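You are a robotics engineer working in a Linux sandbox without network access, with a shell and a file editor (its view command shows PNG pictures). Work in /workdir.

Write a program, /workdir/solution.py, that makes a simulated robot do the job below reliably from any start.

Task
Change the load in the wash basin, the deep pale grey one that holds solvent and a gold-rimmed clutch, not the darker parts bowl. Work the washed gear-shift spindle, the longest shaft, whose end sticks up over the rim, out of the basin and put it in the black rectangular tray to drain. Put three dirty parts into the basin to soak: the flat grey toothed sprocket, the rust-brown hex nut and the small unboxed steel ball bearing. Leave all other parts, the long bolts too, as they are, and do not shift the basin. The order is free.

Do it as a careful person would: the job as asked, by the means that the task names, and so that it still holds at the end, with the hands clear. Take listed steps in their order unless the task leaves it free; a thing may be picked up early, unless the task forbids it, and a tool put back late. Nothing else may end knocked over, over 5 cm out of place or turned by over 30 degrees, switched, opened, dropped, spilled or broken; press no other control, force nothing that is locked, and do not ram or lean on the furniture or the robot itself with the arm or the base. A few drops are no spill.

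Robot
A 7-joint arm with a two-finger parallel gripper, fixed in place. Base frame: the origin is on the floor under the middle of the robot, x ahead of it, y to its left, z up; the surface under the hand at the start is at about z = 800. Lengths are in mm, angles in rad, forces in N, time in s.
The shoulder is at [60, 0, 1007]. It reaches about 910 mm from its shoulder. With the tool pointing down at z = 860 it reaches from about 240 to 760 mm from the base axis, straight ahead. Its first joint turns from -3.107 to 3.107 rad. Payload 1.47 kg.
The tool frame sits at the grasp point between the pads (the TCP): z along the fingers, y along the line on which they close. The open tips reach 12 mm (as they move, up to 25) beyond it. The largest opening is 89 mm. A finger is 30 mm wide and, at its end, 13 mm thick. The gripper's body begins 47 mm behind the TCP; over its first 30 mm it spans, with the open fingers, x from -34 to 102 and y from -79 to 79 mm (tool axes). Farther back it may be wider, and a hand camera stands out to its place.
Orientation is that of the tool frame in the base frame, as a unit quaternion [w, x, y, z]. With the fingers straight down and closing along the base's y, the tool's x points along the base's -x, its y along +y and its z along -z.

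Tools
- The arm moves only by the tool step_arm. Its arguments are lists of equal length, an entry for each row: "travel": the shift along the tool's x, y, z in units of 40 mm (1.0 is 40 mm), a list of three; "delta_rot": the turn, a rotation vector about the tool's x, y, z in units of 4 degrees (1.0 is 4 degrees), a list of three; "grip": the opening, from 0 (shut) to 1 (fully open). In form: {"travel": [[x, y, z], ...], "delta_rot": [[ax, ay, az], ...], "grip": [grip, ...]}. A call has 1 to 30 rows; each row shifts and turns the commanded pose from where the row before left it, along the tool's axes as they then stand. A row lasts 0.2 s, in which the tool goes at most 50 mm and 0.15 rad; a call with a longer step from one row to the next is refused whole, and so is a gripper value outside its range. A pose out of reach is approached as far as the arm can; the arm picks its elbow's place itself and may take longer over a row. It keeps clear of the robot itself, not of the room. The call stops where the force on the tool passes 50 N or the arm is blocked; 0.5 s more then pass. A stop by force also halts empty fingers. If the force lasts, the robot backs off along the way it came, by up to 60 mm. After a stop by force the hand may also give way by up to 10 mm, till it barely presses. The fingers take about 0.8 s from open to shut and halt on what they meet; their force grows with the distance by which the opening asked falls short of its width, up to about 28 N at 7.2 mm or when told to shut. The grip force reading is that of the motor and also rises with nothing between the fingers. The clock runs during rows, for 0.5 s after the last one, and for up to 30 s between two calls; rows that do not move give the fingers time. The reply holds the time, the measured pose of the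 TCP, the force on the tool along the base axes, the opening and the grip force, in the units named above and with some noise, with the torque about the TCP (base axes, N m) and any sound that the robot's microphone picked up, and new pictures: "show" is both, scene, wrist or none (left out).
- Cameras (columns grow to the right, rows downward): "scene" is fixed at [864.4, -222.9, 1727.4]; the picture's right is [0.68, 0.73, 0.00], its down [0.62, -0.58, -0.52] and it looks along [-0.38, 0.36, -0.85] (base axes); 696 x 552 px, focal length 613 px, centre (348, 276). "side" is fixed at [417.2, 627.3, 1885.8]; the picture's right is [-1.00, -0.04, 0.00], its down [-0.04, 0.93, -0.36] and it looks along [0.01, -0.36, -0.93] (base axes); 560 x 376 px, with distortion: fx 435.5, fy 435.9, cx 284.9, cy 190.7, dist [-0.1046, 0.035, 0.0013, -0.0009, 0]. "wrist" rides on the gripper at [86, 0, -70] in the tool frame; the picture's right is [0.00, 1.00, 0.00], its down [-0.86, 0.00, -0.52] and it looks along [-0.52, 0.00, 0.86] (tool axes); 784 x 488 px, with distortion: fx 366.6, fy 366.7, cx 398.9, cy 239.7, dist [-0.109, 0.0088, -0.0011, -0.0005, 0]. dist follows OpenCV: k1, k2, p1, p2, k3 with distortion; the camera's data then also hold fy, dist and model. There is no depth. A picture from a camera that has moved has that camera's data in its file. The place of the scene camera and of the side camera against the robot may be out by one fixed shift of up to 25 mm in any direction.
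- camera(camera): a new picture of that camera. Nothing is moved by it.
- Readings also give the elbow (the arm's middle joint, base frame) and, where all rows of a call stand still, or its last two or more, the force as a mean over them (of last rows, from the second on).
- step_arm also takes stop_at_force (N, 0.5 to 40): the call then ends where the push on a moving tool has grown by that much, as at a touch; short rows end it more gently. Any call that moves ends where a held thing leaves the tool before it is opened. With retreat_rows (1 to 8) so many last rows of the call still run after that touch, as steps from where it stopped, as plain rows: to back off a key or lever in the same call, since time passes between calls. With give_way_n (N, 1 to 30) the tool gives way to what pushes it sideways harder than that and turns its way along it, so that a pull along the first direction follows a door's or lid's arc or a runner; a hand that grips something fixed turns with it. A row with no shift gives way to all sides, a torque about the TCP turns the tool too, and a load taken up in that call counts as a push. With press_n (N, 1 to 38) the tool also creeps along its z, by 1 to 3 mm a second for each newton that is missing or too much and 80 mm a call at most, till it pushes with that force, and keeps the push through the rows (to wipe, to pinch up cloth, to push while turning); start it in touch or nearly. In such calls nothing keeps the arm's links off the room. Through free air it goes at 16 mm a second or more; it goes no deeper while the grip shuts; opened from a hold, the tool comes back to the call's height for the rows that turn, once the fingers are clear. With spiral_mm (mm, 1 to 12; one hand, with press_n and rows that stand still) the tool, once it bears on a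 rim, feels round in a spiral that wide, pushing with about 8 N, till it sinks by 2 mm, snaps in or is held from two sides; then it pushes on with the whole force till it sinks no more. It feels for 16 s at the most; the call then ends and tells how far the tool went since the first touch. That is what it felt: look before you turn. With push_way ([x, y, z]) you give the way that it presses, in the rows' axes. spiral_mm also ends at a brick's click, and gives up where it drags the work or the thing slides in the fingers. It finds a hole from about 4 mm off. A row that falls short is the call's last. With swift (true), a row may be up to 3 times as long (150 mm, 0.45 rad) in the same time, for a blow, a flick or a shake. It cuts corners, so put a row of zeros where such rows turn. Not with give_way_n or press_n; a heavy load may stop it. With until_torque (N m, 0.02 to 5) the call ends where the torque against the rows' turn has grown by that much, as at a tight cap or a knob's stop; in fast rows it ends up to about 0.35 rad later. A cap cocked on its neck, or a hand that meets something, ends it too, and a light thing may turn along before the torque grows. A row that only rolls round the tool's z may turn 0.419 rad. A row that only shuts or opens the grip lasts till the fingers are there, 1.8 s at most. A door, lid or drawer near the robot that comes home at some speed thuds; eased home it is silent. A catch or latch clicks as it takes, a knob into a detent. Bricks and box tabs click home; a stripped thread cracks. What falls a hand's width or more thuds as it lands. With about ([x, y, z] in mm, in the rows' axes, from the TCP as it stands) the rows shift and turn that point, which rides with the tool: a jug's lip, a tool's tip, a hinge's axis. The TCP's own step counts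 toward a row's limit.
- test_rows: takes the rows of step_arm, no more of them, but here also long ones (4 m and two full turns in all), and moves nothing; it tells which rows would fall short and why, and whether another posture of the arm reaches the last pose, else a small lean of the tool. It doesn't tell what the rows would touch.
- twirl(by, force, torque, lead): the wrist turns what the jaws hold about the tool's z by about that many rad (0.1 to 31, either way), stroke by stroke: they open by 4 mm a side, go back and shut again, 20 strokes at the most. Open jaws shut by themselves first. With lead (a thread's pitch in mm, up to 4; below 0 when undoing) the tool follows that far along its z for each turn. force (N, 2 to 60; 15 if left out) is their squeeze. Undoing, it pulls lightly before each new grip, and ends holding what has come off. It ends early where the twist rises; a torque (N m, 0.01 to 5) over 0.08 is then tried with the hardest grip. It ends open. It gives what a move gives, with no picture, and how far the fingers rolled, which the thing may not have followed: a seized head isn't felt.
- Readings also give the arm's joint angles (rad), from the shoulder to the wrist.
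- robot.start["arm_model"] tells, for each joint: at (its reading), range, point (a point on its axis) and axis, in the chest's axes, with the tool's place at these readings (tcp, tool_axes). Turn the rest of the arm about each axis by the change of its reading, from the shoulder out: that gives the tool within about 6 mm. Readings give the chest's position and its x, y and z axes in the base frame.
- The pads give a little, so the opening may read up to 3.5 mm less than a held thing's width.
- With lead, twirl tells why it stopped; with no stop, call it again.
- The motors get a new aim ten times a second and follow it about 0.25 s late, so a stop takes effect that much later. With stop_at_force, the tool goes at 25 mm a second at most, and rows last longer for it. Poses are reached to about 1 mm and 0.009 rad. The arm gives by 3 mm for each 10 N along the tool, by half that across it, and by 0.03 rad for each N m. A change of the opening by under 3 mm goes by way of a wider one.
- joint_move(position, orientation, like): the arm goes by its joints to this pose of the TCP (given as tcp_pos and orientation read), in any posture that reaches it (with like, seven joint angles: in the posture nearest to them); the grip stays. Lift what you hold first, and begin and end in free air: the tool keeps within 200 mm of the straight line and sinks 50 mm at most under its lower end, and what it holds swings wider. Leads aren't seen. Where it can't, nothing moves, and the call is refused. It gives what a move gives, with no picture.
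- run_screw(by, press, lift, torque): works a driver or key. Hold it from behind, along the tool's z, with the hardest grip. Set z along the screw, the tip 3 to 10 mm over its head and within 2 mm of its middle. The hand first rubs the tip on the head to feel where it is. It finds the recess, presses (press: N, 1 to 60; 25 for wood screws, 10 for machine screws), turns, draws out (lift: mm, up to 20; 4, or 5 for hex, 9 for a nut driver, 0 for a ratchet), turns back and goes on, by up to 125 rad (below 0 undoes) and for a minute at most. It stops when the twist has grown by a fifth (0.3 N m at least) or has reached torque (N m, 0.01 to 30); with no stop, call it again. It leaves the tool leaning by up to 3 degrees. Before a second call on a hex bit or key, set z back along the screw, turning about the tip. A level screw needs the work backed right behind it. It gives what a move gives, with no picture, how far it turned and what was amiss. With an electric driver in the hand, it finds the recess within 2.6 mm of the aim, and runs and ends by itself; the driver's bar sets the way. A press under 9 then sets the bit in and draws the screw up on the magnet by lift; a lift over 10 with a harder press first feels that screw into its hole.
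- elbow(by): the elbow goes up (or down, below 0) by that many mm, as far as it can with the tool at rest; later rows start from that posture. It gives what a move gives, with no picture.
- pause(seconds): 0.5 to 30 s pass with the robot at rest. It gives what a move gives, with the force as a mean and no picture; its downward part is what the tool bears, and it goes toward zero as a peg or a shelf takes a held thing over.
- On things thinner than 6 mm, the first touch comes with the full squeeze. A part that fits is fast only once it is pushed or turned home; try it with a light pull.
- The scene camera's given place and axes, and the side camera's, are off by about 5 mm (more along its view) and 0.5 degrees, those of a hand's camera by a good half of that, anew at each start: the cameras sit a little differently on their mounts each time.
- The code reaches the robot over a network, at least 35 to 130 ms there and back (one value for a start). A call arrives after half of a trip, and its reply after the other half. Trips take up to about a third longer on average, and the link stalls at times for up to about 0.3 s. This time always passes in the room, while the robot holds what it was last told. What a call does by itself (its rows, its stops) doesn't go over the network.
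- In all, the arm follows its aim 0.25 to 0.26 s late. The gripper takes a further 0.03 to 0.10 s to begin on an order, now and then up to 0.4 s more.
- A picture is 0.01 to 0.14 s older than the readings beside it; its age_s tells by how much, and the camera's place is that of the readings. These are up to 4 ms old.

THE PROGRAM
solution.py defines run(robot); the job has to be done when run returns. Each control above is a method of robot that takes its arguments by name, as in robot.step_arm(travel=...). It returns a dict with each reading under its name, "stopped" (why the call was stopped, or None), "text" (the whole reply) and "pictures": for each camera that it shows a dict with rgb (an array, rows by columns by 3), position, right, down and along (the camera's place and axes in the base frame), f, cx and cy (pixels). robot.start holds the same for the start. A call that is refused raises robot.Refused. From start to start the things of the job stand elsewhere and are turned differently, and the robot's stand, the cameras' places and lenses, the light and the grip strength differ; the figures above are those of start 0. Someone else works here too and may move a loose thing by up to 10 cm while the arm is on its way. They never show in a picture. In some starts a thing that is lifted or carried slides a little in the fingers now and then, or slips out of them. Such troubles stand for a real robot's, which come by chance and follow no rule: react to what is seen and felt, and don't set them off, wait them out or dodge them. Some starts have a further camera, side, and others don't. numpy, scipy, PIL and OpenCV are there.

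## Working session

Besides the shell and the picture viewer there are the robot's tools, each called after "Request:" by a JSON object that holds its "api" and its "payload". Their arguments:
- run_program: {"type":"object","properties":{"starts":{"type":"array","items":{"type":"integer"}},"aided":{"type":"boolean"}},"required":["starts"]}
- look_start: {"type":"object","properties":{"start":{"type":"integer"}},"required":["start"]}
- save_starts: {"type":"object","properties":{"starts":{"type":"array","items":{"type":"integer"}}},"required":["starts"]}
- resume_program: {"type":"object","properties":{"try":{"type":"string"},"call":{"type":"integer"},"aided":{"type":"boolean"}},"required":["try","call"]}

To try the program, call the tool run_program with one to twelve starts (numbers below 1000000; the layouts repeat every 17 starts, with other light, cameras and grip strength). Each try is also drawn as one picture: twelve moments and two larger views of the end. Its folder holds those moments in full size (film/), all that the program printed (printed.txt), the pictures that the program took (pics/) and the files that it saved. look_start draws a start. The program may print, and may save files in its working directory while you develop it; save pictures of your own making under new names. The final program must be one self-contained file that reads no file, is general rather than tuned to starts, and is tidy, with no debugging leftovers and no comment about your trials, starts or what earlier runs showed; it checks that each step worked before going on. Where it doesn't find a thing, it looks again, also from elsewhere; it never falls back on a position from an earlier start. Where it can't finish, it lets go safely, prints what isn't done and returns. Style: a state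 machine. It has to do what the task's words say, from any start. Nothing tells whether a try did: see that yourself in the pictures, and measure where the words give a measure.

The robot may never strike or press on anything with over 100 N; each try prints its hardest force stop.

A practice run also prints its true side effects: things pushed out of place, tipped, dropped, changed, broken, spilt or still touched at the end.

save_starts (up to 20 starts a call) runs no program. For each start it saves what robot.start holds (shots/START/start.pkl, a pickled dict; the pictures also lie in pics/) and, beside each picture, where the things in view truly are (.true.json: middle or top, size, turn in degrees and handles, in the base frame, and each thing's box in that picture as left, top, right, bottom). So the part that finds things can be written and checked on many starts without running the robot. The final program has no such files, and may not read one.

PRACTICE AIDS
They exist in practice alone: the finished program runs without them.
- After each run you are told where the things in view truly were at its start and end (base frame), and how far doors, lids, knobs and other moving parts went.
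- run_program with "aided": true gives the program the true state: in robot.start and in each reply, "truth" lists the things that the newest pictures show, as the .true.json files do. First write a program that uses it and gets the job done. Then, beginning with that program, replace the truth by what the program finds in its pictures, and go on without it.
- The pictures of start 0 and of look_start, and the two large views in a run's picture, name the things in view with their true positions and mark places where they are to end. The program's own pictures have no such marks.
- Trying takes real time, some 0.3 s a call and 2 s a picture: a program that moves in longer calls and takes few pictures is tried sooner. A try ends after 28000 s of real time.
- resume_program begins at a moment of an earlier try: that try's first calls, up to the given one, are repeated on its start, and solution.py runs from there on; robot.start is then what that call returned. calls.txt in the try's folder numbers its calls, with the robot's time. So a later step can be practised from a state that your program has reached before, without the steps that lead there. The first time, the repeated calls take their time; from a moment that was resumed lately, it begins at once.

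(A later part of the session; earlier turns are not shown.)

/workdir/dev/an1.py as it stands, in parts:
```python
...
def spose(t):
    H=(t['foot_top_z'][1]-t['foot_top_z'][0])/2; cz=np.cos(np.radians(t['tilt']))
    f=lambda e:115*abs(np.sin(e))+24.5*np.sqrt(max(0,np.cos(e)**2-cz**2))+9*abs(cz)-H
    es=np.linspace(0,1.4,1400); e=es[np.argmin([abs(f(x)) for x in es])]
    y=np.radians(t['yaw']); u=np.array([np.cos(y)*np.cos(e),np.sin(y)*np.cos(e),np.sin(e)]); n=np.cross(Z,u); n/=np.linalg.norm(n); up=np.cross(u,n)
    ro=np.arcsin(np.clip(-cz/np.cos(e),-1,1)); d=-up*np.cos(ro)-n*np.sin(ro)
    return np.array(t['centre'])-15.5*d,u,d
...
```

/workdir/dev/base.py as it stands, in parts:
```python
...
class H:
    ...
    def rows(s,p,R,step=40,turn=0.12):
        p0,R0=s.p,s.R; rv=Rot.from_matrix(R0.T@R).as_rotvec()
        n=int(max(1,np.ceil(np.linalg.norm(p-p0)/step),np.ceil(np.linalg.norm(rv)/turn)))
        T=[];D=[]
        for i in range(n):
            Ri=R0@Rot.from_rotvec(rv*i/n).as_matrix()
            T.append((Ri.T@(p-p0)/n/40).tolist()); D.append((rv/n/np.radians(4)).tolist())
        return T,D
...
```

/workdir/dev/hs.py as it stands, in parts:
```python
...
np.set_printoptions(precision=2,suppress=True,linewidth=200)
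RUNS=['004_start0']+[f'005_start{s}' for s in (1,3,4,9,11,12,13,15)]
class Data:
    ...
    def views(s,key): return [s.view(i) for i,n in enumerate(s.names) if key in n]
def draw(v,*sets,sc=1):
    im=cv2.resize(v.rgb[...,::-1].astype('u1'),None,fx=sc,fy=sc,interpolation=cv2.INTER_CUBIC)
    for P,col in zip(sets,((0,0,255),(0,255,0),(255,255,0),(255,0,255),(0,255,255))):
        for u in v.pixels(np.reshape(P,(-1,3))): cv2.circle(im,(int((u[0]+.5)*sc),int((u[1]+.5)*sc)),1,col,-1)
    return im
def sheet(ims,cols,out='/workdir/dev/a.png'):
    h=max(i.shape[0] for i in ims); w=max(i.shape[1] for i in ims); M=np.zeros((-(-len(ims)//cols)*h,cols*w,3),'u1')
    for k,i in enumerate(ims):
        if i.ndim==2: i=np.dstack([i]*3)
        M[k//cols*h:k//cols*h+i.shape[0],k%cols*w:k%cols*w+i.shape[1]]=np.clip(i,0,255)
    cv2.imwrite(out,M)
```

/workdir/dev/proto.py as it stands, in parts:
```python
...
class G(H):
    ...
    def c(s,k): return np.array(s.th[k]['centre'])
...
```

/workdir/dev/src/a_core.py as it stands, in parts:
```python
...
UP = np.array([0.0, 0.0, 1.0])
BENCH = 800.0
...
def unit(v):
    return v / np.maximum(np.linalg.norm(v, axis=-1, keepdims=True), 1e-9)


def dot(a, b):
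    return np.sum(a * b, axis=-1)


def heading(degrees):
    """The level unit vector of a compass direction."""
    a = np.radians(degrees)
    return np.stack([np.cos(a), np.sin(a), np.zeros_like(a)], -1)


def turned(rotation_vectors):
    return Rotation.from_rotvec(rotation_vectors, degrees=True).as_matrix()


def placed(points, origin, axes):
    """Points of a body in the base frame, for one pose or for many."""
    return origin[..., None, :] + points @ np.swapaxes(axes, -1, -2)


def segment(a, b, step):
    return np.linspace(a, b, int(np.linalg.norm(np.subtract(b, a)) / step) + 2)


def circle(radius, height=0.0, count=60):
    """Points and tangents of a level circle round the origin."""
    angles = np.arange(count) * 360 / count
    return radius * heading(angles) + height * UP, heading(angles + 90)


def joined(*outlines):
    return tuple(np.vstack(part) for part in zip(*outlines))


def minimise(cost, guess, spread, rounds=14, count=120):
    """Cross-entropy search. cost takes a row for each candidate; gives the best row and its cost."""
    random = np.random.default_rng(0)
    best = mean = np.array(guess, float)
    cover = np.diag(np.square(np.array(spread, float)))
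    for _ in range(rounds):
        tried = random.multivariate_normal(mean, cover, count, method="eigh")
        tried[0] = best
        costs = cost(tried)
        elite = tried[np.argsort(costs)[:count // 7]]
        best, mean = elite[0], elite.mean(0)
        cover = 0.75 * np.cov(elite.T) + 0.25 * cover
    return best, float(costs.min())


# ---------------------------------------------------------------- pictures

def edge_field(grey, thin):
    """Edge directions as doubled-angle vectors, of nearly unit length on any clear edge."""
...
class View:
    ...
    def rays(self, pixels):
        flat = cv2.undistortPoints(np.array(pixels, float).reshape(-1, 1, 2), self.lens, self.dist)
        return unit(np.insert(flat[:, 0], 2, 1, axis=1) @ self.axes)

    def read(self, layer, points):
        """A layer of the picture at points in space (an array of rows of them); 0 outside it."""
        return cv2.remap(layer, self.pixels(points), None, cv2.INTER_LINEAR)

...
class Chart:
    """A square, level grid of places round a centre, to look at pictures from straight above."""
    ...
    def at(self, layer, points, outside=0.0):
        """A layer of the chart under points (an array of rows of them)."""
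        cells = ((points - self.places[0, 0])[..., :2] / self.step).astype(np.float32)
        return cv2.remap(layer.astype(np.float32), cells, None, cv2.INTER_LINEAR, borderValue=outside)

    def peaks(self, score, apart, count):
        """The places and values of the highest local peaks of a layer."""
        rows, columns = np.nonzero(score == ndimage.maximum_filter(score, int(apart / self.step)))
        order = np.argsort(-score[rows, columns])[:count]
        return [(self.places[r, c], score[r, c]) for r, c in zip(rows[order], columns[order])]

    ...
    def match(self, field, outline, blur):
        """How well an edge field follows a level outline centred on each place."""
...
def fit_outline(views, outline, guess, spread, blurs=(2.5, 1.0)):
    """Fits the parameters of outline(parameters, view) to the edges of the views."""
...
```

```bash
cd /workdir/dev && cat > src/c_find.py <<'E'


# ---------------------------------------------------------------- the things: shapes and finders

def cylinder_gap(points, centre, axis, radius, half_length):
    """Signed distance from points to a solid cylinder."""
    offset = points - centre
    along = offset @ axis
    out = np.sqrt(np.maximum(dot(offset, offset) - along ** 2, 0)) - radius
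    over = np.abs(along) - half_length
    return np.hypot(np.maximum(out, 0), np.maximum(over, 0)) + np.minimum(np.maximum(out, over), 0)


def wall_gap(out, height, foot, top, rim_width):
    """Distance to a flaring wall with a rolled rim, in its cross-section (outward, upward)."""
    dx, dz = np.subtract(top, foot)
    share = np.clip(((out - foot[0]) * dx + (height - foot[1]) * dz) / (dx * dx + dz * dz), 0, 1)
    wall = np.hypot(out - foot[0] - share * dx, height - foot[1] - share * dz) - 2
    rim = np.hypot(out - np.clip(out, top[0] + 3, top[0] + rim_width - 5), height - top[1]) - 5
    return np.minimum(wall, rim)


@dataclass
class Basin:
    """The wash basin; origin is the middle of its foot."""
    origin: np.ndarray
    RIM, HEIGHT, FLOOR_RADIUS, FLOOR = 121.0, 92.0, 89.0, 4.0
    OUTLINE = joined(circle(121.2, 90.8), circle(107.8, 92.5), circle(94.5, 14))

    def radius_of(self, points):
        return np.linalg.norm((points - self.origin)[..., :2], axis=-1)

    def gap(self, points):
        height = points[..., 2] - self.origin[2]
        return np.minimum(wall_gap(self.radius_of(points), height, (91, 2), (111, 87), 11),
                          height - self.FLOOR)

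    def refit(self, views):
        points, tangents = self.OUTLINE
        shift, score = fit_outline(
            views, lambda rows, _: (points + self.origin + np.insert(rows, 2, 0, 1)[:, None], tangents),
            [0, 0], [4, 4])
        return Basin(self.origin + np.append(shift, 0)), score


def basin_candidates(views):
    """Round vessels of the basin's size, the palest first."""
    chart = Chart(np.array([550, 0, BENCH + Basin.HEIGHT]), 750, 2.5)
    found = []
    for view in views:
        for place, score in chart.peaks(chart.match(chart.edges(view), circle(Basin.RIM, 0, 200), 2), 150, 2):
            basin = Basin(place - Basin.HEIGHT * UP)
            wall = view.read(view.grey, basin.origin + circle(102, 70)[0][None])
            found.append((score * np.mean(wall) / np.mean(view.grey), basin))
    found.sort(key=lambda item: -item[0])
    distinct = []
    for _, basin in found:
        if all(other.radius_of(basin.origin) > 100 for other in distinct):
            distinct.append(basin)
    return distinct


@dataclass
class Clutch:
    """The clutch in the basin; centre is the middle of its gold rim."""
    centre: np.ndarray
    axis: np.ndarray

    def gap(self, points):
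        return np.min([cylinder_gap(points, self.centre - depth * self.axis, self.axis, radius, half)
                       for depth, radius, half in ((18, 56, 13), (5, 53, 5), (0, 28, 10))], 0)


def find_clutch(views, basin):
    """Fits the gold rim, first by its colour and then by its edges. None if there is no such rim."""
    def ring(rows, outline):
        axes = turned(np.insert(rows[:, 3:], 2, 0, 1))
        return placed(outline[0], rows[:, :3], axes), outline[1] @ np.swapaxes(axes, 1, 2)

    gold = []
    for view in views:
        yellow = 3 * (view.rgb[..., 1] - view.rgb[..., 2]) / (view.rgb.sum(2) + 30)
        yellow -= np.median(view.read(yellow, basin.origin + circle(106, 75)[0][None]))
        gold.append(cv2.GaussianBlur(np.clip(yellow / 0.1 - 0.8, 0, 1) * np.clip(view.grey / 80, 0, 1), (0, 0), 5))

    def cost(rows):
        points = ring(rows, circle(46, 0, 30))[0]
        return -np.mean([view.read(layer, points).mean(-1) for view, layer in zip(views, gold)], 0)

    middle, span = np.r_[basin.origin + 50 * UP, 0, 0], np.array([55, 55, 35, 50, 50])
    guess, misfit = explore(cost, middle - span, middle + span)
    if misfit > -0.45:
        return None
    rim = joined(circle(53.2), circle(39))
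    row, _ = fit_outline(views, lambda rows, _: ring(rows, rim), guess, [1.5] * 5)
    return Clutch(row[:3], turned(np.append(row[3:], 0))[:, 2])


def rounded_rectangle(half_x, half_y, corner, height, step=9):
    pieces = []
    for quarter, (sx, sy) in enumerate(((1, 1), (-1, 1), (-1, -1), (1, -1))):
        angles = 90 * quarter + np.array([22.5, 45, 67.5])
        middle = np.array([sx * (half_x - corner), sy * (half_y - corner), height])
        pieces.append((middle + corner * heading(angles), heading(angles + 90)))
    for side in (1, -1):
        for a, b in (((side * half_x, corner - half_y, height), (side * half_x, half_y - corner, height)),
                     ((corner - half_x, side * half_y, height), (half_x - corner, side * half_y, height))):
            points = segment(a, b, step)
            pieces.append((points, np.broadcast_to(unit(points[-1] - points[0]), points.shape)))
    return joined(*pieces)


@dataclass
class Tray:
    """The drain tray; origin is the middle of its floor, and the long sides run along its y."""
    origin: np.ndarray
    axes: np.ndarray
    HALF, CORNER, HEIGHT = np.array([110.0, 161.0]), 22.0, 47.0
    OUTLINE = joined(rounded_rectangle(121, 171, 27, 45), rounded_rectangle(111, 161.5, 23, 0))

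    def section(self, points):
        """How far points lie outside the floor's edge, and how high above the floor."""
        local = (points - self.origin) @ self.axes
        past = np.abs(local[..., :2]) - (self.HALF - self.CORNER)
        out = np.linalg.norm(np.maximum(past, 0), axis=-1) + np.minimum(past.max(-1), 0) - self.CORNER
        return out, local[..., 2]

    def wall_gap(self, points):
        return wall_gap(*self.section(points), (2, 0), (12, 42), 13)

    def on_floor(self, points):
        """The points of the floor's plane straight under or over the given ones."""
        return points - (self.section(points)[1] / self.axes[2, 2])[..., None] * UP

    def refit(self, views, spread=3.0):
        def outline(rows, _):
            axes = turned(rows[:, 3:]) @ self.axes
            return (placed(self.OUTLINE[0], self.origin + rows[:, :3], axes),
                    self.OUTLINE[1] @ np.swapaxes(axes, 1, 2))
        row, score = fit_outline(views, outline, np.zeros(6), spread * np.array([1, 1, 1, 0.6, 0.6, 0.4]),
                                 (4, 2, 1))
        return Tray(self.origin + row[:3], turned(row[3:]) @ self.axes), score


def tray_candidates(views):
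    """Rectangles of the tray's size, the clearest first."""
    chart = Chart(np.array([550, 0, BENCH + 5 + Tray.HEIGHT]), 750, 3)
    field = sum(chart.edges(view) for view in views)
    field /= np.maximum(sum(view.read(view.clear, chart.places) for view in views), 1)[..., None]
    points, tangents = rounded_rectangle(126, 176, 32, 0, 3)
    yaws = np.arange(-90, 90, 3)
    scores = np.array([chart.match(field, (points @ axes.T, tangents @ axes.T), 4)
                       for axes in turned(yaws[:, None] * UP)])
    return [Tray(place - Tray.HEIGHT * UP, turned(chart.at(yaws[scores.argmax(0)], place[None, None])[0, 0] * UP))
            for place, _ in chart.peaks(scores.max(0), 120, 3)]


@dataclass
class Spindle:
    """The spindle; origin is its plain end, its x runs to the splined end and its z along the hooked arm."""
    origin: np.ndarray
    axes: np.ndarray
    LENGTH, COLLAR, RADIUS, COLLAR_RADIUS, ARM = 230.0, 169.0, 6.3, 8.3, 40.0
    BONES = np.vstack([segment((4, 0, 0), (226, 0, 0), 9), segment((168, 0, 9), (168, 0, 36), 9), [(150, 0, 31)]])

    def bones(self):
        """Points along shaft and arm; the metal lies within about RADIUS of them."""
        return placed(self.BONES, self.origin, self.axes)

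    def point(self, along):
        return self.origin + along * self.axes[:, 0]

    def gap(self, points):
        return np.min([np.linalg.norm(points - bone, axis=-1) for bone in self.bones()], 0) - self.RADIUS - 1


def spindle_marks():
    """The spindle's outline as rows of (along, sideways, towards the eye, edge runs crosswise)."""
    def sides(first, last, radius, step, crosswise=0):
        return [(s, side * radius, 0, crosswise) for s in np.arange(first, last, step) for side in (1, -1)]

    def ends(along, radius):
        return [(along, k * radius, radius * np.sqrt(1 - k * k), 1) for k in (-0.6, -0.3, 0, 0.3, 0.6)]

    shaft = sides(5, 98, 6.6, 9) + sides(100, 158, 6.3, 4) + sides(182, 230, 5.5, 4)
    telling = (sides(161, 179, 8.3, 3) + ends(160, 8.3) + ends(179, 8.3) + ends(230, 2)
               + sides(236, 260, 5.8, 5, 1) + sides(-30, -6, 6.3, 5, 1))
    return np.array(shaft + telling, float), len(shaft)


SPINDLE_MARKS, SHAFT_MARKS = spindle_marks()


def spindle_outline(origin, direction, view, marks=SPINDLE_MARKS):
    """The outline that a view has of spindles with these plain ends and directions."""
    across = unit(np.cross(direction, origin - view.eye))
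    frame = np.stack([direction, across, np.cross(direction, across)], -2)
    return origin[:, None] + marks[:, :3] @ frame, frame[:, marks[:, 3].astype(int)]


def shaft_lines(views, centre, radius):
    """Guesses for the spindle's axis, from pairs of straight edges in two views: points and directions."""
    edges = []
    for view in views:
        lines = cv2.createLineSegmentDetector().detect((16 * np.sqrt(view.grey)).astype(np.uint8))[0]
        lines = np.zeros((0, 2, 2)) if lines is None else lines.reshape(-1, 2, 2)
        lines = lines[np.argsort(-np.linalg.norm(lines[:, 0] - lines[:, 1], axis=1))[:90]]
        edges.append(view.rays(lines).reshape(-1, 2, 3))
    points, directions = [], []
    for (one, a), (two, b) in itertools.combinations(zip(views, edges), 2):
        i, j, side_a, side_b = (index.ravel() for index in np.meshgrid(range(len(a)), range(len(b)), (1, -1), (1, -1)))
        na, nb = unit(np.cross(a[:, 0], a[:, 1]))[i], unit(np.cross(b[:, 0], b[:, 1]))[j]
        direction = np.cross(na, nb)
        keep = np.linalg.norm(direction, axis=1) > 0.12
        i, j, side_a, side_b, na, nb = (x[keep] for x in (i, j, side_a, side_b, na, nb))
        direction, middle = unit(direction[keep]), unit(a[i].sum(1))
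        eye = one.eye + Spindle.RADIUS * side_a[:, None] * na
        point = eye + middle * ((dot(nb, two.eye - eye) + Spindle.RADIUS * side_b) / dot(nb, middle))[:, None]
        keep = ((np.linalg.norm((point - centre)[:, :2], axis=1) < radius) & (np.abs(direction[:, 2]) < 0.85)
                & (point[:, 2] > BENCH - 5) & (point[:, 2] < BENCH + 140)
                & (dot(unit(point - two.eye), unit(b[j].sum(1))) > 0.93))
        points.append(point[keep])
        directions.append(direction[keep])
    return np.vstack(points), np.vstack(directions)


def spindle_scores(views, origin, direction, blur):
    """High where both the long sides and the collar and ends are seen; a plain bar has only the first."""
    support = np.mean([view.support(*spindle_outline(origin, direction, view), blur) for view in views], 0)
    sides, telling = support[:, :SHAFT_MARKS].mean(1), support[:, SHAFT_MARKS:].mean(1)
    return (sides + telling + np.minimum(sides, 2 * telling)) / 3


def refit_spindle(views, origin, direction, spread=3.0):
    def line(rows):
        way = unit(direction + rows[:, 3:] / 80)
        return origin + 150 * direction + rows[:, :3] - 150 * way, way

    row = np.zeros(6)
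    for blur, size in ((2.5, spread), (1.0, spread / 3)):
        row, misfit = minimise(lambda rows: -spindle_scores(views, *line(rows), blur), row, [size] * 6, 10, 90)
    return -misfit, *(x[0] for x in line(row[None]))


def with_arm(views, origin, direction):
    """The spindle on this axis, turned so that its hooked arm fits the views; it tends to hang down."""
    down = unit(np.cross(direction, np.cross(direction, UP)))
    arms = turned(np.arange(-110, 111, 4)[:, None] * direction) @ down
    axes = np.stack([np.broadcast_to(direction, arms.shape), np.cross(arms, direction), arms], -1)
    corners = np.array([(160.5, 0, 9), (160.5, 0, 27), (144, 0, 26), (144, 0, 33), (160, 0, 38), (172, 0, 37), (174, 0, 9)])
    sides = [segment(a, b, 3)[1:-1] for a, b in zip(corners, corners[1:])]
    points, tangents = joined(*[(side, np.broadcast_to(unit(b - a), side.shape))
                                for side, a, b in zip(sides, corners, corners[1:])])
    points = placed(points, origin, axes)
    support = sum(view.support(points, tangents @ np.swapaxes(axes, 1, 2), 2.5).mean(1)
                  * np.abs(axes[:, :, 1] @ unit(origin + Spindle.COLLAR * direction - view.eye)) for view in views)
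    sunk = points[..., 2].min(1) < BENCH - 4
    return Spindle(origin, axes[np.argmax(support - 0.03 * arms[:, 2] - sunk)])


def find_spindle(views, centre, radius):
    """The spindle within a radius of a place, from three or more views; None if it isn't there."""
    points, directions = shaft_lines(views, centre, radius)
    if not len(points):
        return None
    strip = np.array([(s, side * Spindle.RADIUS, 0, 0) for s in range(-60, 61, 8) for side in (1, -1)])
    strong = sum(view.support(*spindle_outline(points, directions, view, strip), 2.5).mean(1) for view in views)
    guesses = []
    for k in np.argsort(-strong)[:250]:
        slide = np.arange(0, Spindle.LENGTH, 4.0)[:, None]
        way = np.vstack([np.tile(sign * directions[k], (len(slide), 1)) for sign in (1, -1)])
        origin = points[k] - np.vstack([slide, slide]) * way
        scores = spindle_scores(views, origin, way, 2.5)
        guesses.append((scores.max(), origin[scores.argmax()], way[scores.argmax()]))
    guesses.sort(key=lambda guess: -guess[0])
    score, origin, direction = max((refit_spindle(views, *guess[1:]) for guess in guesses[:5]),
                                   key=lambda fit: fit[0])
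    find_spindle.score = score
    return with_arm(views, origin, direction) if score > 0.25 else None
E
python - <<'E'
import re
p='/workdir/dev/src/a_core.py'; s=open(p).read()
s=s.replace('''# ---------------------------------------------------------------- pictures
''','''def explore(cost, low, high, count=3000, keep=3):
    """Searches a whole box: the best few of many random candidates are refined."""
    tried = np.random.default_rng(0).uniform(low, high, (count, len(low)))
    costs = np.concatenate([cost(rows) for rows in np.array_split(tried, count // 250)])
    spread = np.subtract(high, low) / 14
    return min((minimise(cost, tried[k], spread) for k in np.argsort(costs)[:keep]), key=lambda fit: fit[1])


# ---------------------------------------------------------------- pictures
''').replace("    return best, float(costs.min())\n\n\ndef explore","    return best, float(costs.min())\n\n\ndef explore")
open(p,'w').write(s)
E
cat > t3.py <<'E'
from hs import *
ims=[]
for run in RUNS:
    D=Data(run); sv=[D.view(i) for i in range(4)]; t0=time.time(); bv=D.views('basin')[:3]; T=bv[1].T
    B=basin_candidates(sv); bt=np.array(T['wash basin']['centre'])-46*UP
    b,s=B[0].refit(bv); t1=time.time(); c=find_clutch(bv,b); t2=time.time()
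    print(run,'basin',B[0].origin-bt,b.origin-bt,round(s,2),'clutch',c.centre-15*c.axis-bt,c.axis)
    tv=D.views('tray')[:2]; tr=tray_candidates(sv)[0]; t3=time.time(); tt=tv[0].T['drain tray']; t,s=tr.refit(tv,5); t4=time.time()
    print('   tray',tr.origin-tt['centre'],t.origin+22*t.axes[:,2]-tt['centre'],Rotation.from_matrix(t.axes).as_rotvec(degrees=True),round(s,2))
    for vs,cen in ((bv,b.origin),(D.views('tray')[2:4],t.origin)):
        sp=find_spindle(vs,cen,200); cc,u,d=spose(vs[0].T['gear-shift spindle'])
        if sp is None: print('   NONE',find_spindle.score); continue
        print('   spindle',round(find_spindle.score,2),sp.point(169)-(cc+54*u),sp.axes[:,0]-u,sp.axes[:,2],d)
    print('   time',np.diff([t0,t1,t2,t3,t4,time.time()]))
E
python t3.py
```

```text
Traceback (most recent call last):
  File "/workdir/dev/t3.py", line 7, in <module>
    print(run,'basin',B[0].origin-bt,b.origin-bt,round(s,2),'clutch',c.centre-15*c.axis-bt,c.axis)
                                                                     ^^^^^^^^
AttributeError: 'NoneType' object has no attribute 'centre'
```

```bash
cd /workdir/dev && cat > t4.py <<'E'
from hs import *
ims=[]
for run in RUNS[:4]:
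    D=Data(run); sv=[D.view(i) for i in range(4)]; bv=D.views('basin')[:3]; T=bv[1].T; print(D.names[:10])
    B=basin_candidates(sv); bt=np.array(T['wash basin']['centre'])-46*UP; print([b.origin-bt for b in B])
    b,s=B[0].refit(bv); print(b.origin-bt,s)
    for view in bv:
        yellow = 3 * (view.rgb[..., 1] - view.rgb[..., 2]) / (view.rgb.sum(2) + 30)
        yellow -= np.median(view.read(yellow, b.origin + circle(106, 75)[0][None]))
        ims.append(cv2.resize(255*cv2.GaussianBlur(np.clip(yellow / 0.1 - 0.8, 0, 1) * np.clip(view.grey / 80, 0, 1), (0, 0), 5),None,fx=.6,fy=.6))
sheet(ims,3)
E
python t4.py
```

```text
['00survey', '01near', '02tray', '03tray', '04basin', '05basin', '06basin', '07pre', '08pre2', '09at']
[array([-309. ,  131.5,    0. ]), array([-274. ,  421.5,    0. ]), array([-274., -346.,    0.]), array([-599. ,   66.5,    0. ])]
[-312.32  112.03    0.  ] 0.011322862468659878
['00survey', '01survey', '02survey', '03survey', '04tray', '05tray', '06basin', '07basin', '08basin', '09pre']
[array([1., 0., 0.]), array([ -51.5, -435. ,    0. ]), array([-41.5, 437.5,   0. ]), array([-329. ,  422.5,    0. ]), array([-311.5,   65. ,    0. ]), array([-306.5, -160. ,    0. ])]
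[-0.46  0.02  0.  ] 0.5392566323280334
['00survey', '01survey', '02survey', '03survey', '04tray', '05tray', '06basin', '07basin', '08basin', '09pre']
[array([ 1., -1.,  0.]), array([ -66.5, -421. ,    0. ]), array([-619. ,  166.5,    0. ]), array([-311.5,   59. ,    0. ]), array([-304., -166.,    0.])]
[ 0.04 -0.09  0.  ] 0.5047433972358704
['00survey', '01survey', '02survey', '03survey', '04tray', '05tray', '06basin', '07basin', '08basin', '09pre']
[array([-1.5,  0. ,  0. ]), array([ -76.5, -427.5,    0. ]), array([-624.,  120.,    0.]), array([-316.5,   52.5,    0. ]), array([-309., -170.,    0.])]
[-0.86  0.67  0.  ] 0.43506041169166565
```

View /workdir/dev/a.png

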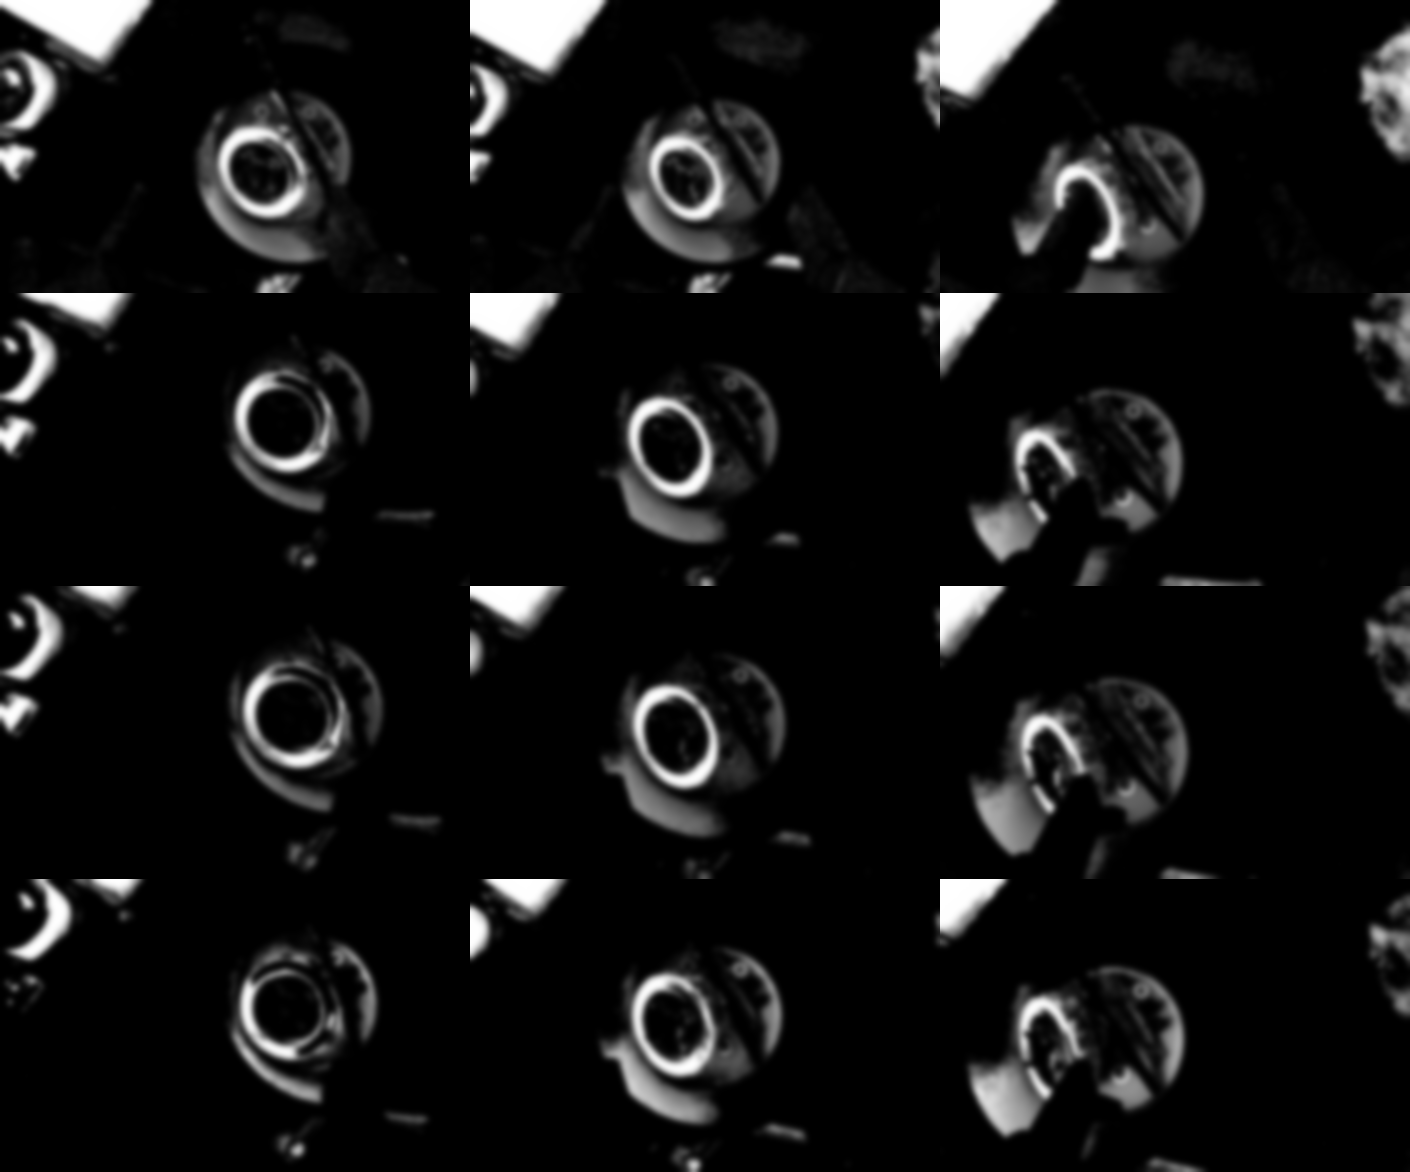

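```bash
cd /workdir/dev && sed -i "s/^RUNS=\['004_start0'\]+/RUNS=/" hs.py && sed -i 's#np.clip(view.grey / 80, 0, 1)#np.clip(view.grey / 45 - 0.9, 0, 1)#' src/c_find.py && python t3.py
```

```text
005_start1 basin [1. 0. 0.] [-0.46  0.02  0.  ] 0.54 clutch [-26.05  28.96  49.01] [-0.43  0.42  0.8 ]
   tray [  4.   0. -28.] [-0.03 -0.41 -1.54] [ 0.04 -4.14 -0.52] 0.61
   spindle 0.44 [ 0.39  0.15 -0.3 ] [ 0.   -0.01  0.01] [ 0.59  0.02 -0.81] [ 0.59  0.   -0.81]
   spindle 0.41 [ 72.85 138.4   -2.71] [ 1.6  -0.77 -0.02] [-0.02  0.94  0.34] [ 0.79  0.6  -0.12]
   time [ 2.08  0.67  4.19  1.27 10.75]
005_start3 basin [ 1. -1.  0.] [ 0.04 -0.09  0.  ] 0.5 clutch [-25.62  28.96  49.44] [-0.44  0.41  0.8 ]
   tray [  4.   1. -28.] [-0.87 -0.71  2.09] [ 1.63 -4.47  0.28] 0.58
   spindle 0.41 [0.61 1.51 0.37] [ 0.    0.   -0.01] [ 0.58  0.   -0.82] [ 0.59  0.   -0.81]
   spindle 0.42 [ 70.91 139.38  -4.7 ] [ 1.57 -0.81  0.03] [-0.03  0.94  0.34] [ 0.81  0.57 -0.12]
   time [ 2.1   0.8   4.61  1.25 11.02]
005_start4 basin [-1.5  0.   0. ] [-0.86  0.67  0.  ] 0.44 clutch [-26.19  29.53  49.32] [-0.43  0.42  0.8 ]
   tray [  1.   2. -28.] [-1.09  0.49 -1.54] [ 0.29 -4.04 -0.18] 0.61
   spindle 0.39 [-0.06  1.32 -0.67] [ 0.    0.   -0.01] [ 0.58  0.01 -0.82] [ 0.59  0.   -0.81]
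   spindle 0.4 [ 71.46 142.04 -12.61] [ 1.57 -0.83  0.01] [0.   0.94 0.34] [ 0.81  0.57 -0.12]
   time [ 2.    0.78  4.19  1.05 10.19]
005_start9 basin [-1.5 -3.5  0. ] [-1.08 -0.61  0.  ] 0.46 clutch [-26.4   27.94  47.77] [-0.42  0.4   0.82]
   tray [  4.   2. -28.] [-0.6  -0.33 -1.99] [ 0.09 -4.05 -0.41] 0.67
   spindle 0.37 [-1.52  0.58  1.74] [ 0.    0.   -0.01] [-0.8   0.56  0.19] [ 0.59  0.   -0.81]
   spindle 0.41 [ 67.96 139.44  -8.03] [ 1.57 -0.79  0.01] [-0.04  0.94  0.34] [ 0.81  0.57 -0.12]
   time [ 1.92  0.77  4.11  1.33 11.44]
005_start11 basin [-4.  -3.5  0. ] [-0.59 -1.3   0.  ] 0.49 clutch [-26.21  27.71  48.56] [-0.43  0.42  0.8 ]
   tray [ -1.  -2. -28.] [-2.56 -1.59  1.7 ] [ 1.16 -3.85  0.49] 0.57
   spindle 0.44 [ 0.33  0.97 -1.69] [ 0.    0.01 -0.02] [-0.69  0.69 -0.19] [ 0.59  0.   -0.81]
   spindle 0.41 [ 61.64 132.89  -9.11] [ 1.51 -0.83  0.01] [-0.04  0.94  0.34] [ 0.85  0.51 -0.1 ]
   time [ 2.16  0.75  3.88  1.14 11.26]
005_start12 basin [-1.5 -5.   0. ] [-1.86 -1.07  0.  ] 0.48 clutch [-27.05  28.26  48.88] [-0.42  0.42  0.8 ]
   tray [  3.  -2. -24.] [-3.15 -0.89 -1.93] [-1.28 -1.27 -3.02] 0.57
   spindle 0.44 [ 0.03 -0.29 -1.6 ] [ 0.01 -0.01  0.  ] [ 0.58  0.01 -0.81] [ 0.59  0.   -0.81]
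   spindle 0.38 [ 74.83 130.34  -7.82] [ 1.56 -0.83 -0.07] [0.02 0.94 0.34] [ 0.82  0.55 -0.14]
   time [ 1.88  0.74  4.44  1.12 10.69]
005_start13 basin [ 1. -1.  0.] [ 0.17 -0.55  0.  ] 0.53 clutch [-25.6   28.34  49.14] [-0.44  0.42  0.8 ]
   tray [  4.   0. -28.] [ 0.5  -0.48 -1.35] [ 0.03 -4.32 -0.45] 0.61
   spindle 0.46 [ 0.84  0.76 -0.17] [ 0.   -0.01  0.01] [ 0.59  0.02 -0.81] [ 0.59  0.   -0.81]
   spindle 0.41 [ 67.74 139.19  -5.9 ] [ 1.56 -0.87  0.12] [-0.    0.94  0.34] [ 0.81  0.57 -0.12]
   time [ 1.99  0.77  4.59  1.24 11.23]
005_start15 basin [1. 0. 0.] [-0.51  0.78  0.  ] 0.53 clutch [-26.1   29.77  48.57] [-0.44  0.41  0.8 ]
   tray [  4.   1. -28.] [ 0.29 -0.19 -1.83] [ 0.08 -4.39 -0.26] 0.63
   spindle 0.42 [-0.03  1.44 -0.72] [-0.01 -0.    0.01] [ 0.63 -0.03 -0.78] [ 0.59  0.   -0.81]
   spindle 0.4 [ 67.82 138.57  -8.21] [ 1.57 -0.86  0.1 ] [-0.    0.94  0.34] [ 0.81  0.57 -0.12]
   time [ 1.86  0.65  4.27  1.21 10.91]
```

```bash
cd /workdir/dev && cat > t5.py <<'E'
from hs import *
ims=[]
for run in ('005_start9','005_start11'):
    D=Data(run)
    for vs in (D.views('basin')[:3],D.views('tray')[2:4]):
        cc,u,d=spose(vs[0].T['gear-shift spindle']); sp=find_spindle(vs,cc,200)
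        s,o,w=refit_spindle(vs,cc-115*u,u); print(s,o-cc+115*u,w-u)
        for o_,w_ in ((sp.origin,sp.axes[:,0]),(o,w)):
          for v in vs:
            su=v.support(*spindle_outline(o_[None],w_[None],v),1.)[0]; k=SHAFT_MARKS
            print('  ',np.array([x.mean() for x in np.split(su,[22,52,k,k+12,k+17,k+22,k+27,k+37])]))
          print()
        for v in vs[-2:]: ims.append(draw(v,spindle_outline(sp.origin[None],sp.axes[None,:,0],v)[0],spindle_outline(o[None],w[None],v)[0],sp.bones()[-6:],sc=1.25)[:480])
sheet(ims,2)
E
python t5.py
```

```text
0.2903023064136505 [ -1.77  10.67 -12.83] [ 0.04 -0.07  0.05]
   [0.4  0.45 0.48 0.63 0.02 0.23 0.   0.   0.05]
   [ 0.51  0.8   0.47  0.34  0.01 -0.1   0.03  0.01  0.19]
   [0.53 0.84 0.46 0.46 0.18 0.1  0.33 0.09 0.1 ]

   [ 0.27  0.36  0.3   0.37 -0.05  0.    0.    0.    0.05]
   [ 0.15  0.56  0.45  0.68  0.16  0.21 -0.12  0.    0.11]
   [ 0.43  0.3   0.22  0.3  -0.11  0.21  0.43  0.05  0.34]

0.28478309512138367 [-7.52 -3.06 -5.61] [ 0.04  0.03 -0.  ]
   [ 0.62  0.78  0.08  0.97 -0.57 -0.55  0.86  0.29 -0.02]
   [ 0.56  0.79  0.01  0.58 -0.74 -0.4   0.81  0.29  0.22]

   [ 0.44  0.41  0.48  0.55 -0.11 -0.07  0.55  0.05  0.02]
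   [ 0.43  0.56  0.37  0.65 -0.35 -0.42 -0.13 -0.01  0.02]

0.4368937909603119 [-0.61  0.02  1.07] [ 0.01  0.01 -0.02]
   [ 0.3   0.58  0.41  0.52 -0.08  0.61  0.    0.    0.04]
   [0.6  0.75 0.54 0.49 0.05 0.41 0.35 0.08 0.18]
   [ 0.52  0.73  0.57  0.47  0.37 -0.11  0.59  0.12  0.2 ]

   [ 0.29  0.58  0.41  0.52 -0.11  0.6   0.    0.    0.05]
   [0.58 0.76 0.55 0.49 0.03 0.42 0.33 0.08 0.18]
   [ 0.54  0.72  0.57  0.48  0.39 -0.09  0.6   0.12  0.19]

0.266970694065094 [-11.37  -5.65   7.14] [ 0.06  0.03 -0.04]
   [ 0.42  0.75  0.13  0.74 -0.71 -0.67  0.72  0.28  0.16]
   [ 0.6   0.79  0.12  0.81 -0.58 -0.55  0.89  0.28  0.17]

   [ 0.39  0.44  0.46  0.24 -0.24  0.25  0.2   0.06  0.2 ]
   [ 0.36  0.43  0.33  0.61 -0.11 -0.43 -0.05 -0.    0.15]
```

View /workdir/dev/a.png

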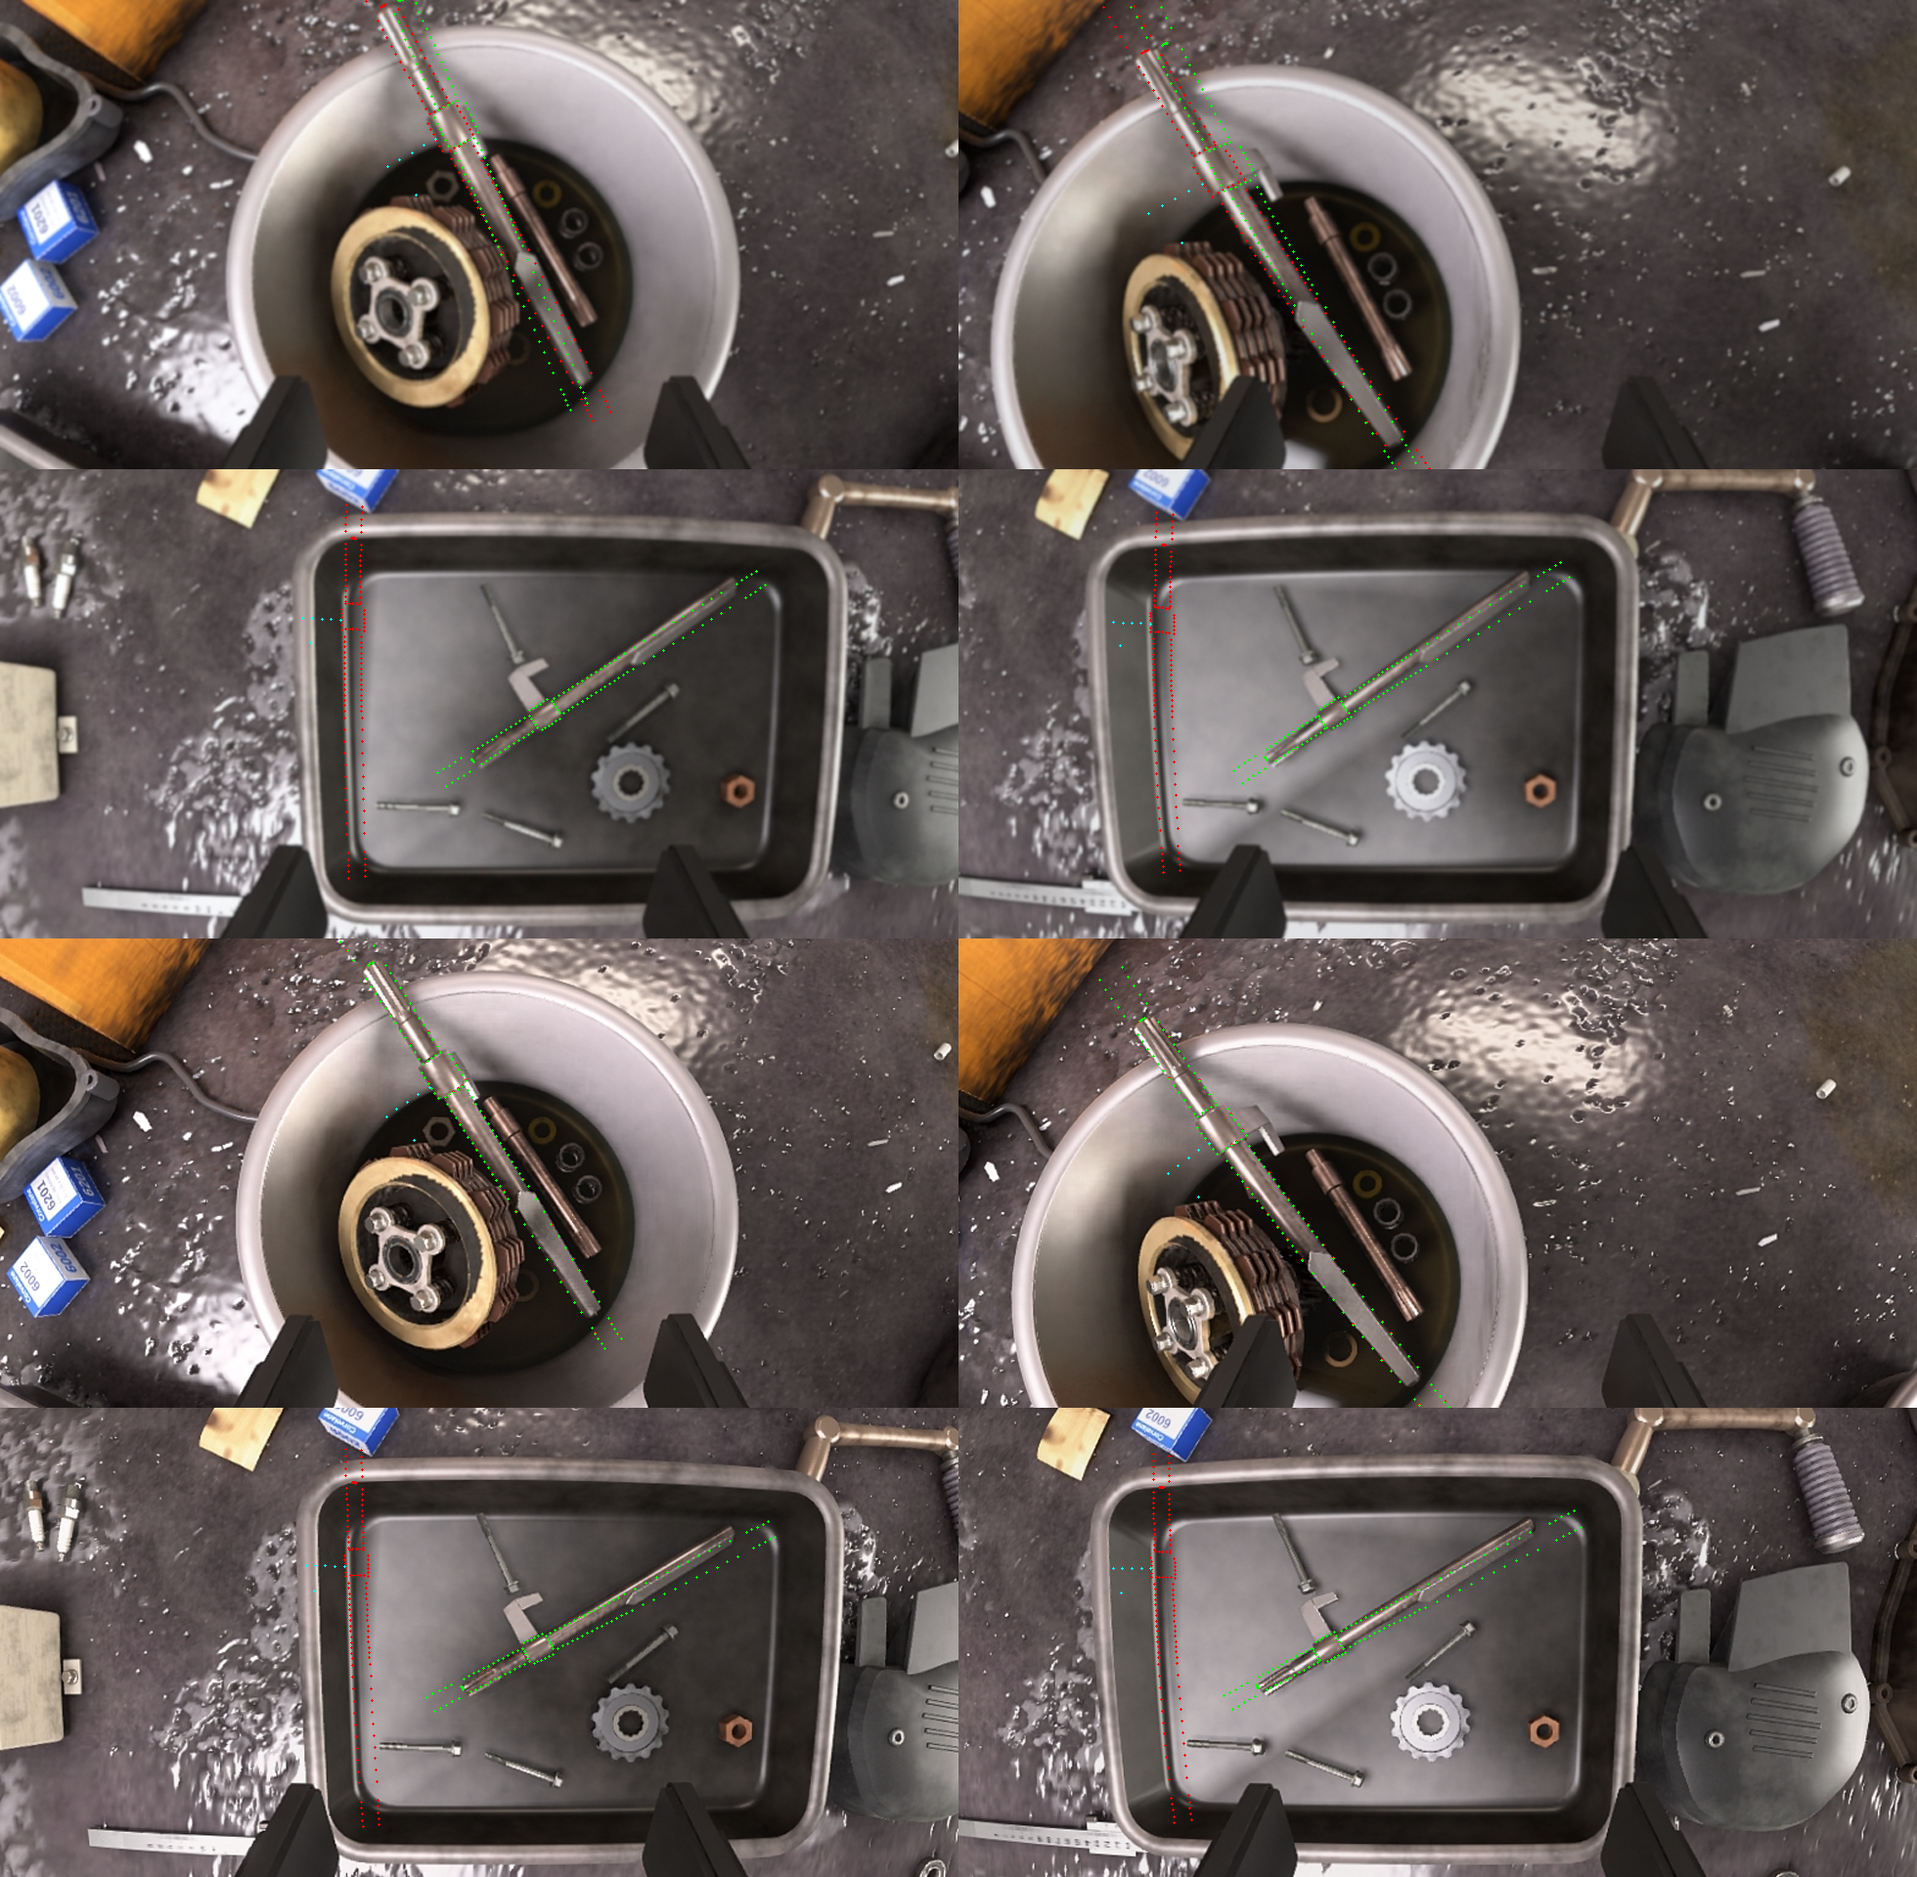

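```bash
cd /workdir/dev && cat > t6.py <<'E'
from hs import *
ims=[]
for run in ('005_start9','005_start4','005_start12'):
    D=Data(run)
    for v in (D.views('basin')[1],D.views('tray')[3]):
        ch=cv2.GaussianBlur((v.rgb[...,0]-v.rgb[...,2])/(v.grey+20),(0,0),.8)
        ims.append((100+ch*500)[:400,100:700]); 
    f=edge_field(v.grey,True); ims.append(255*np.linalg.norm(f,axis=2)[:400,100:700])
sheet(ims,3)
E
python t6.py
```

```text
(no output)
```

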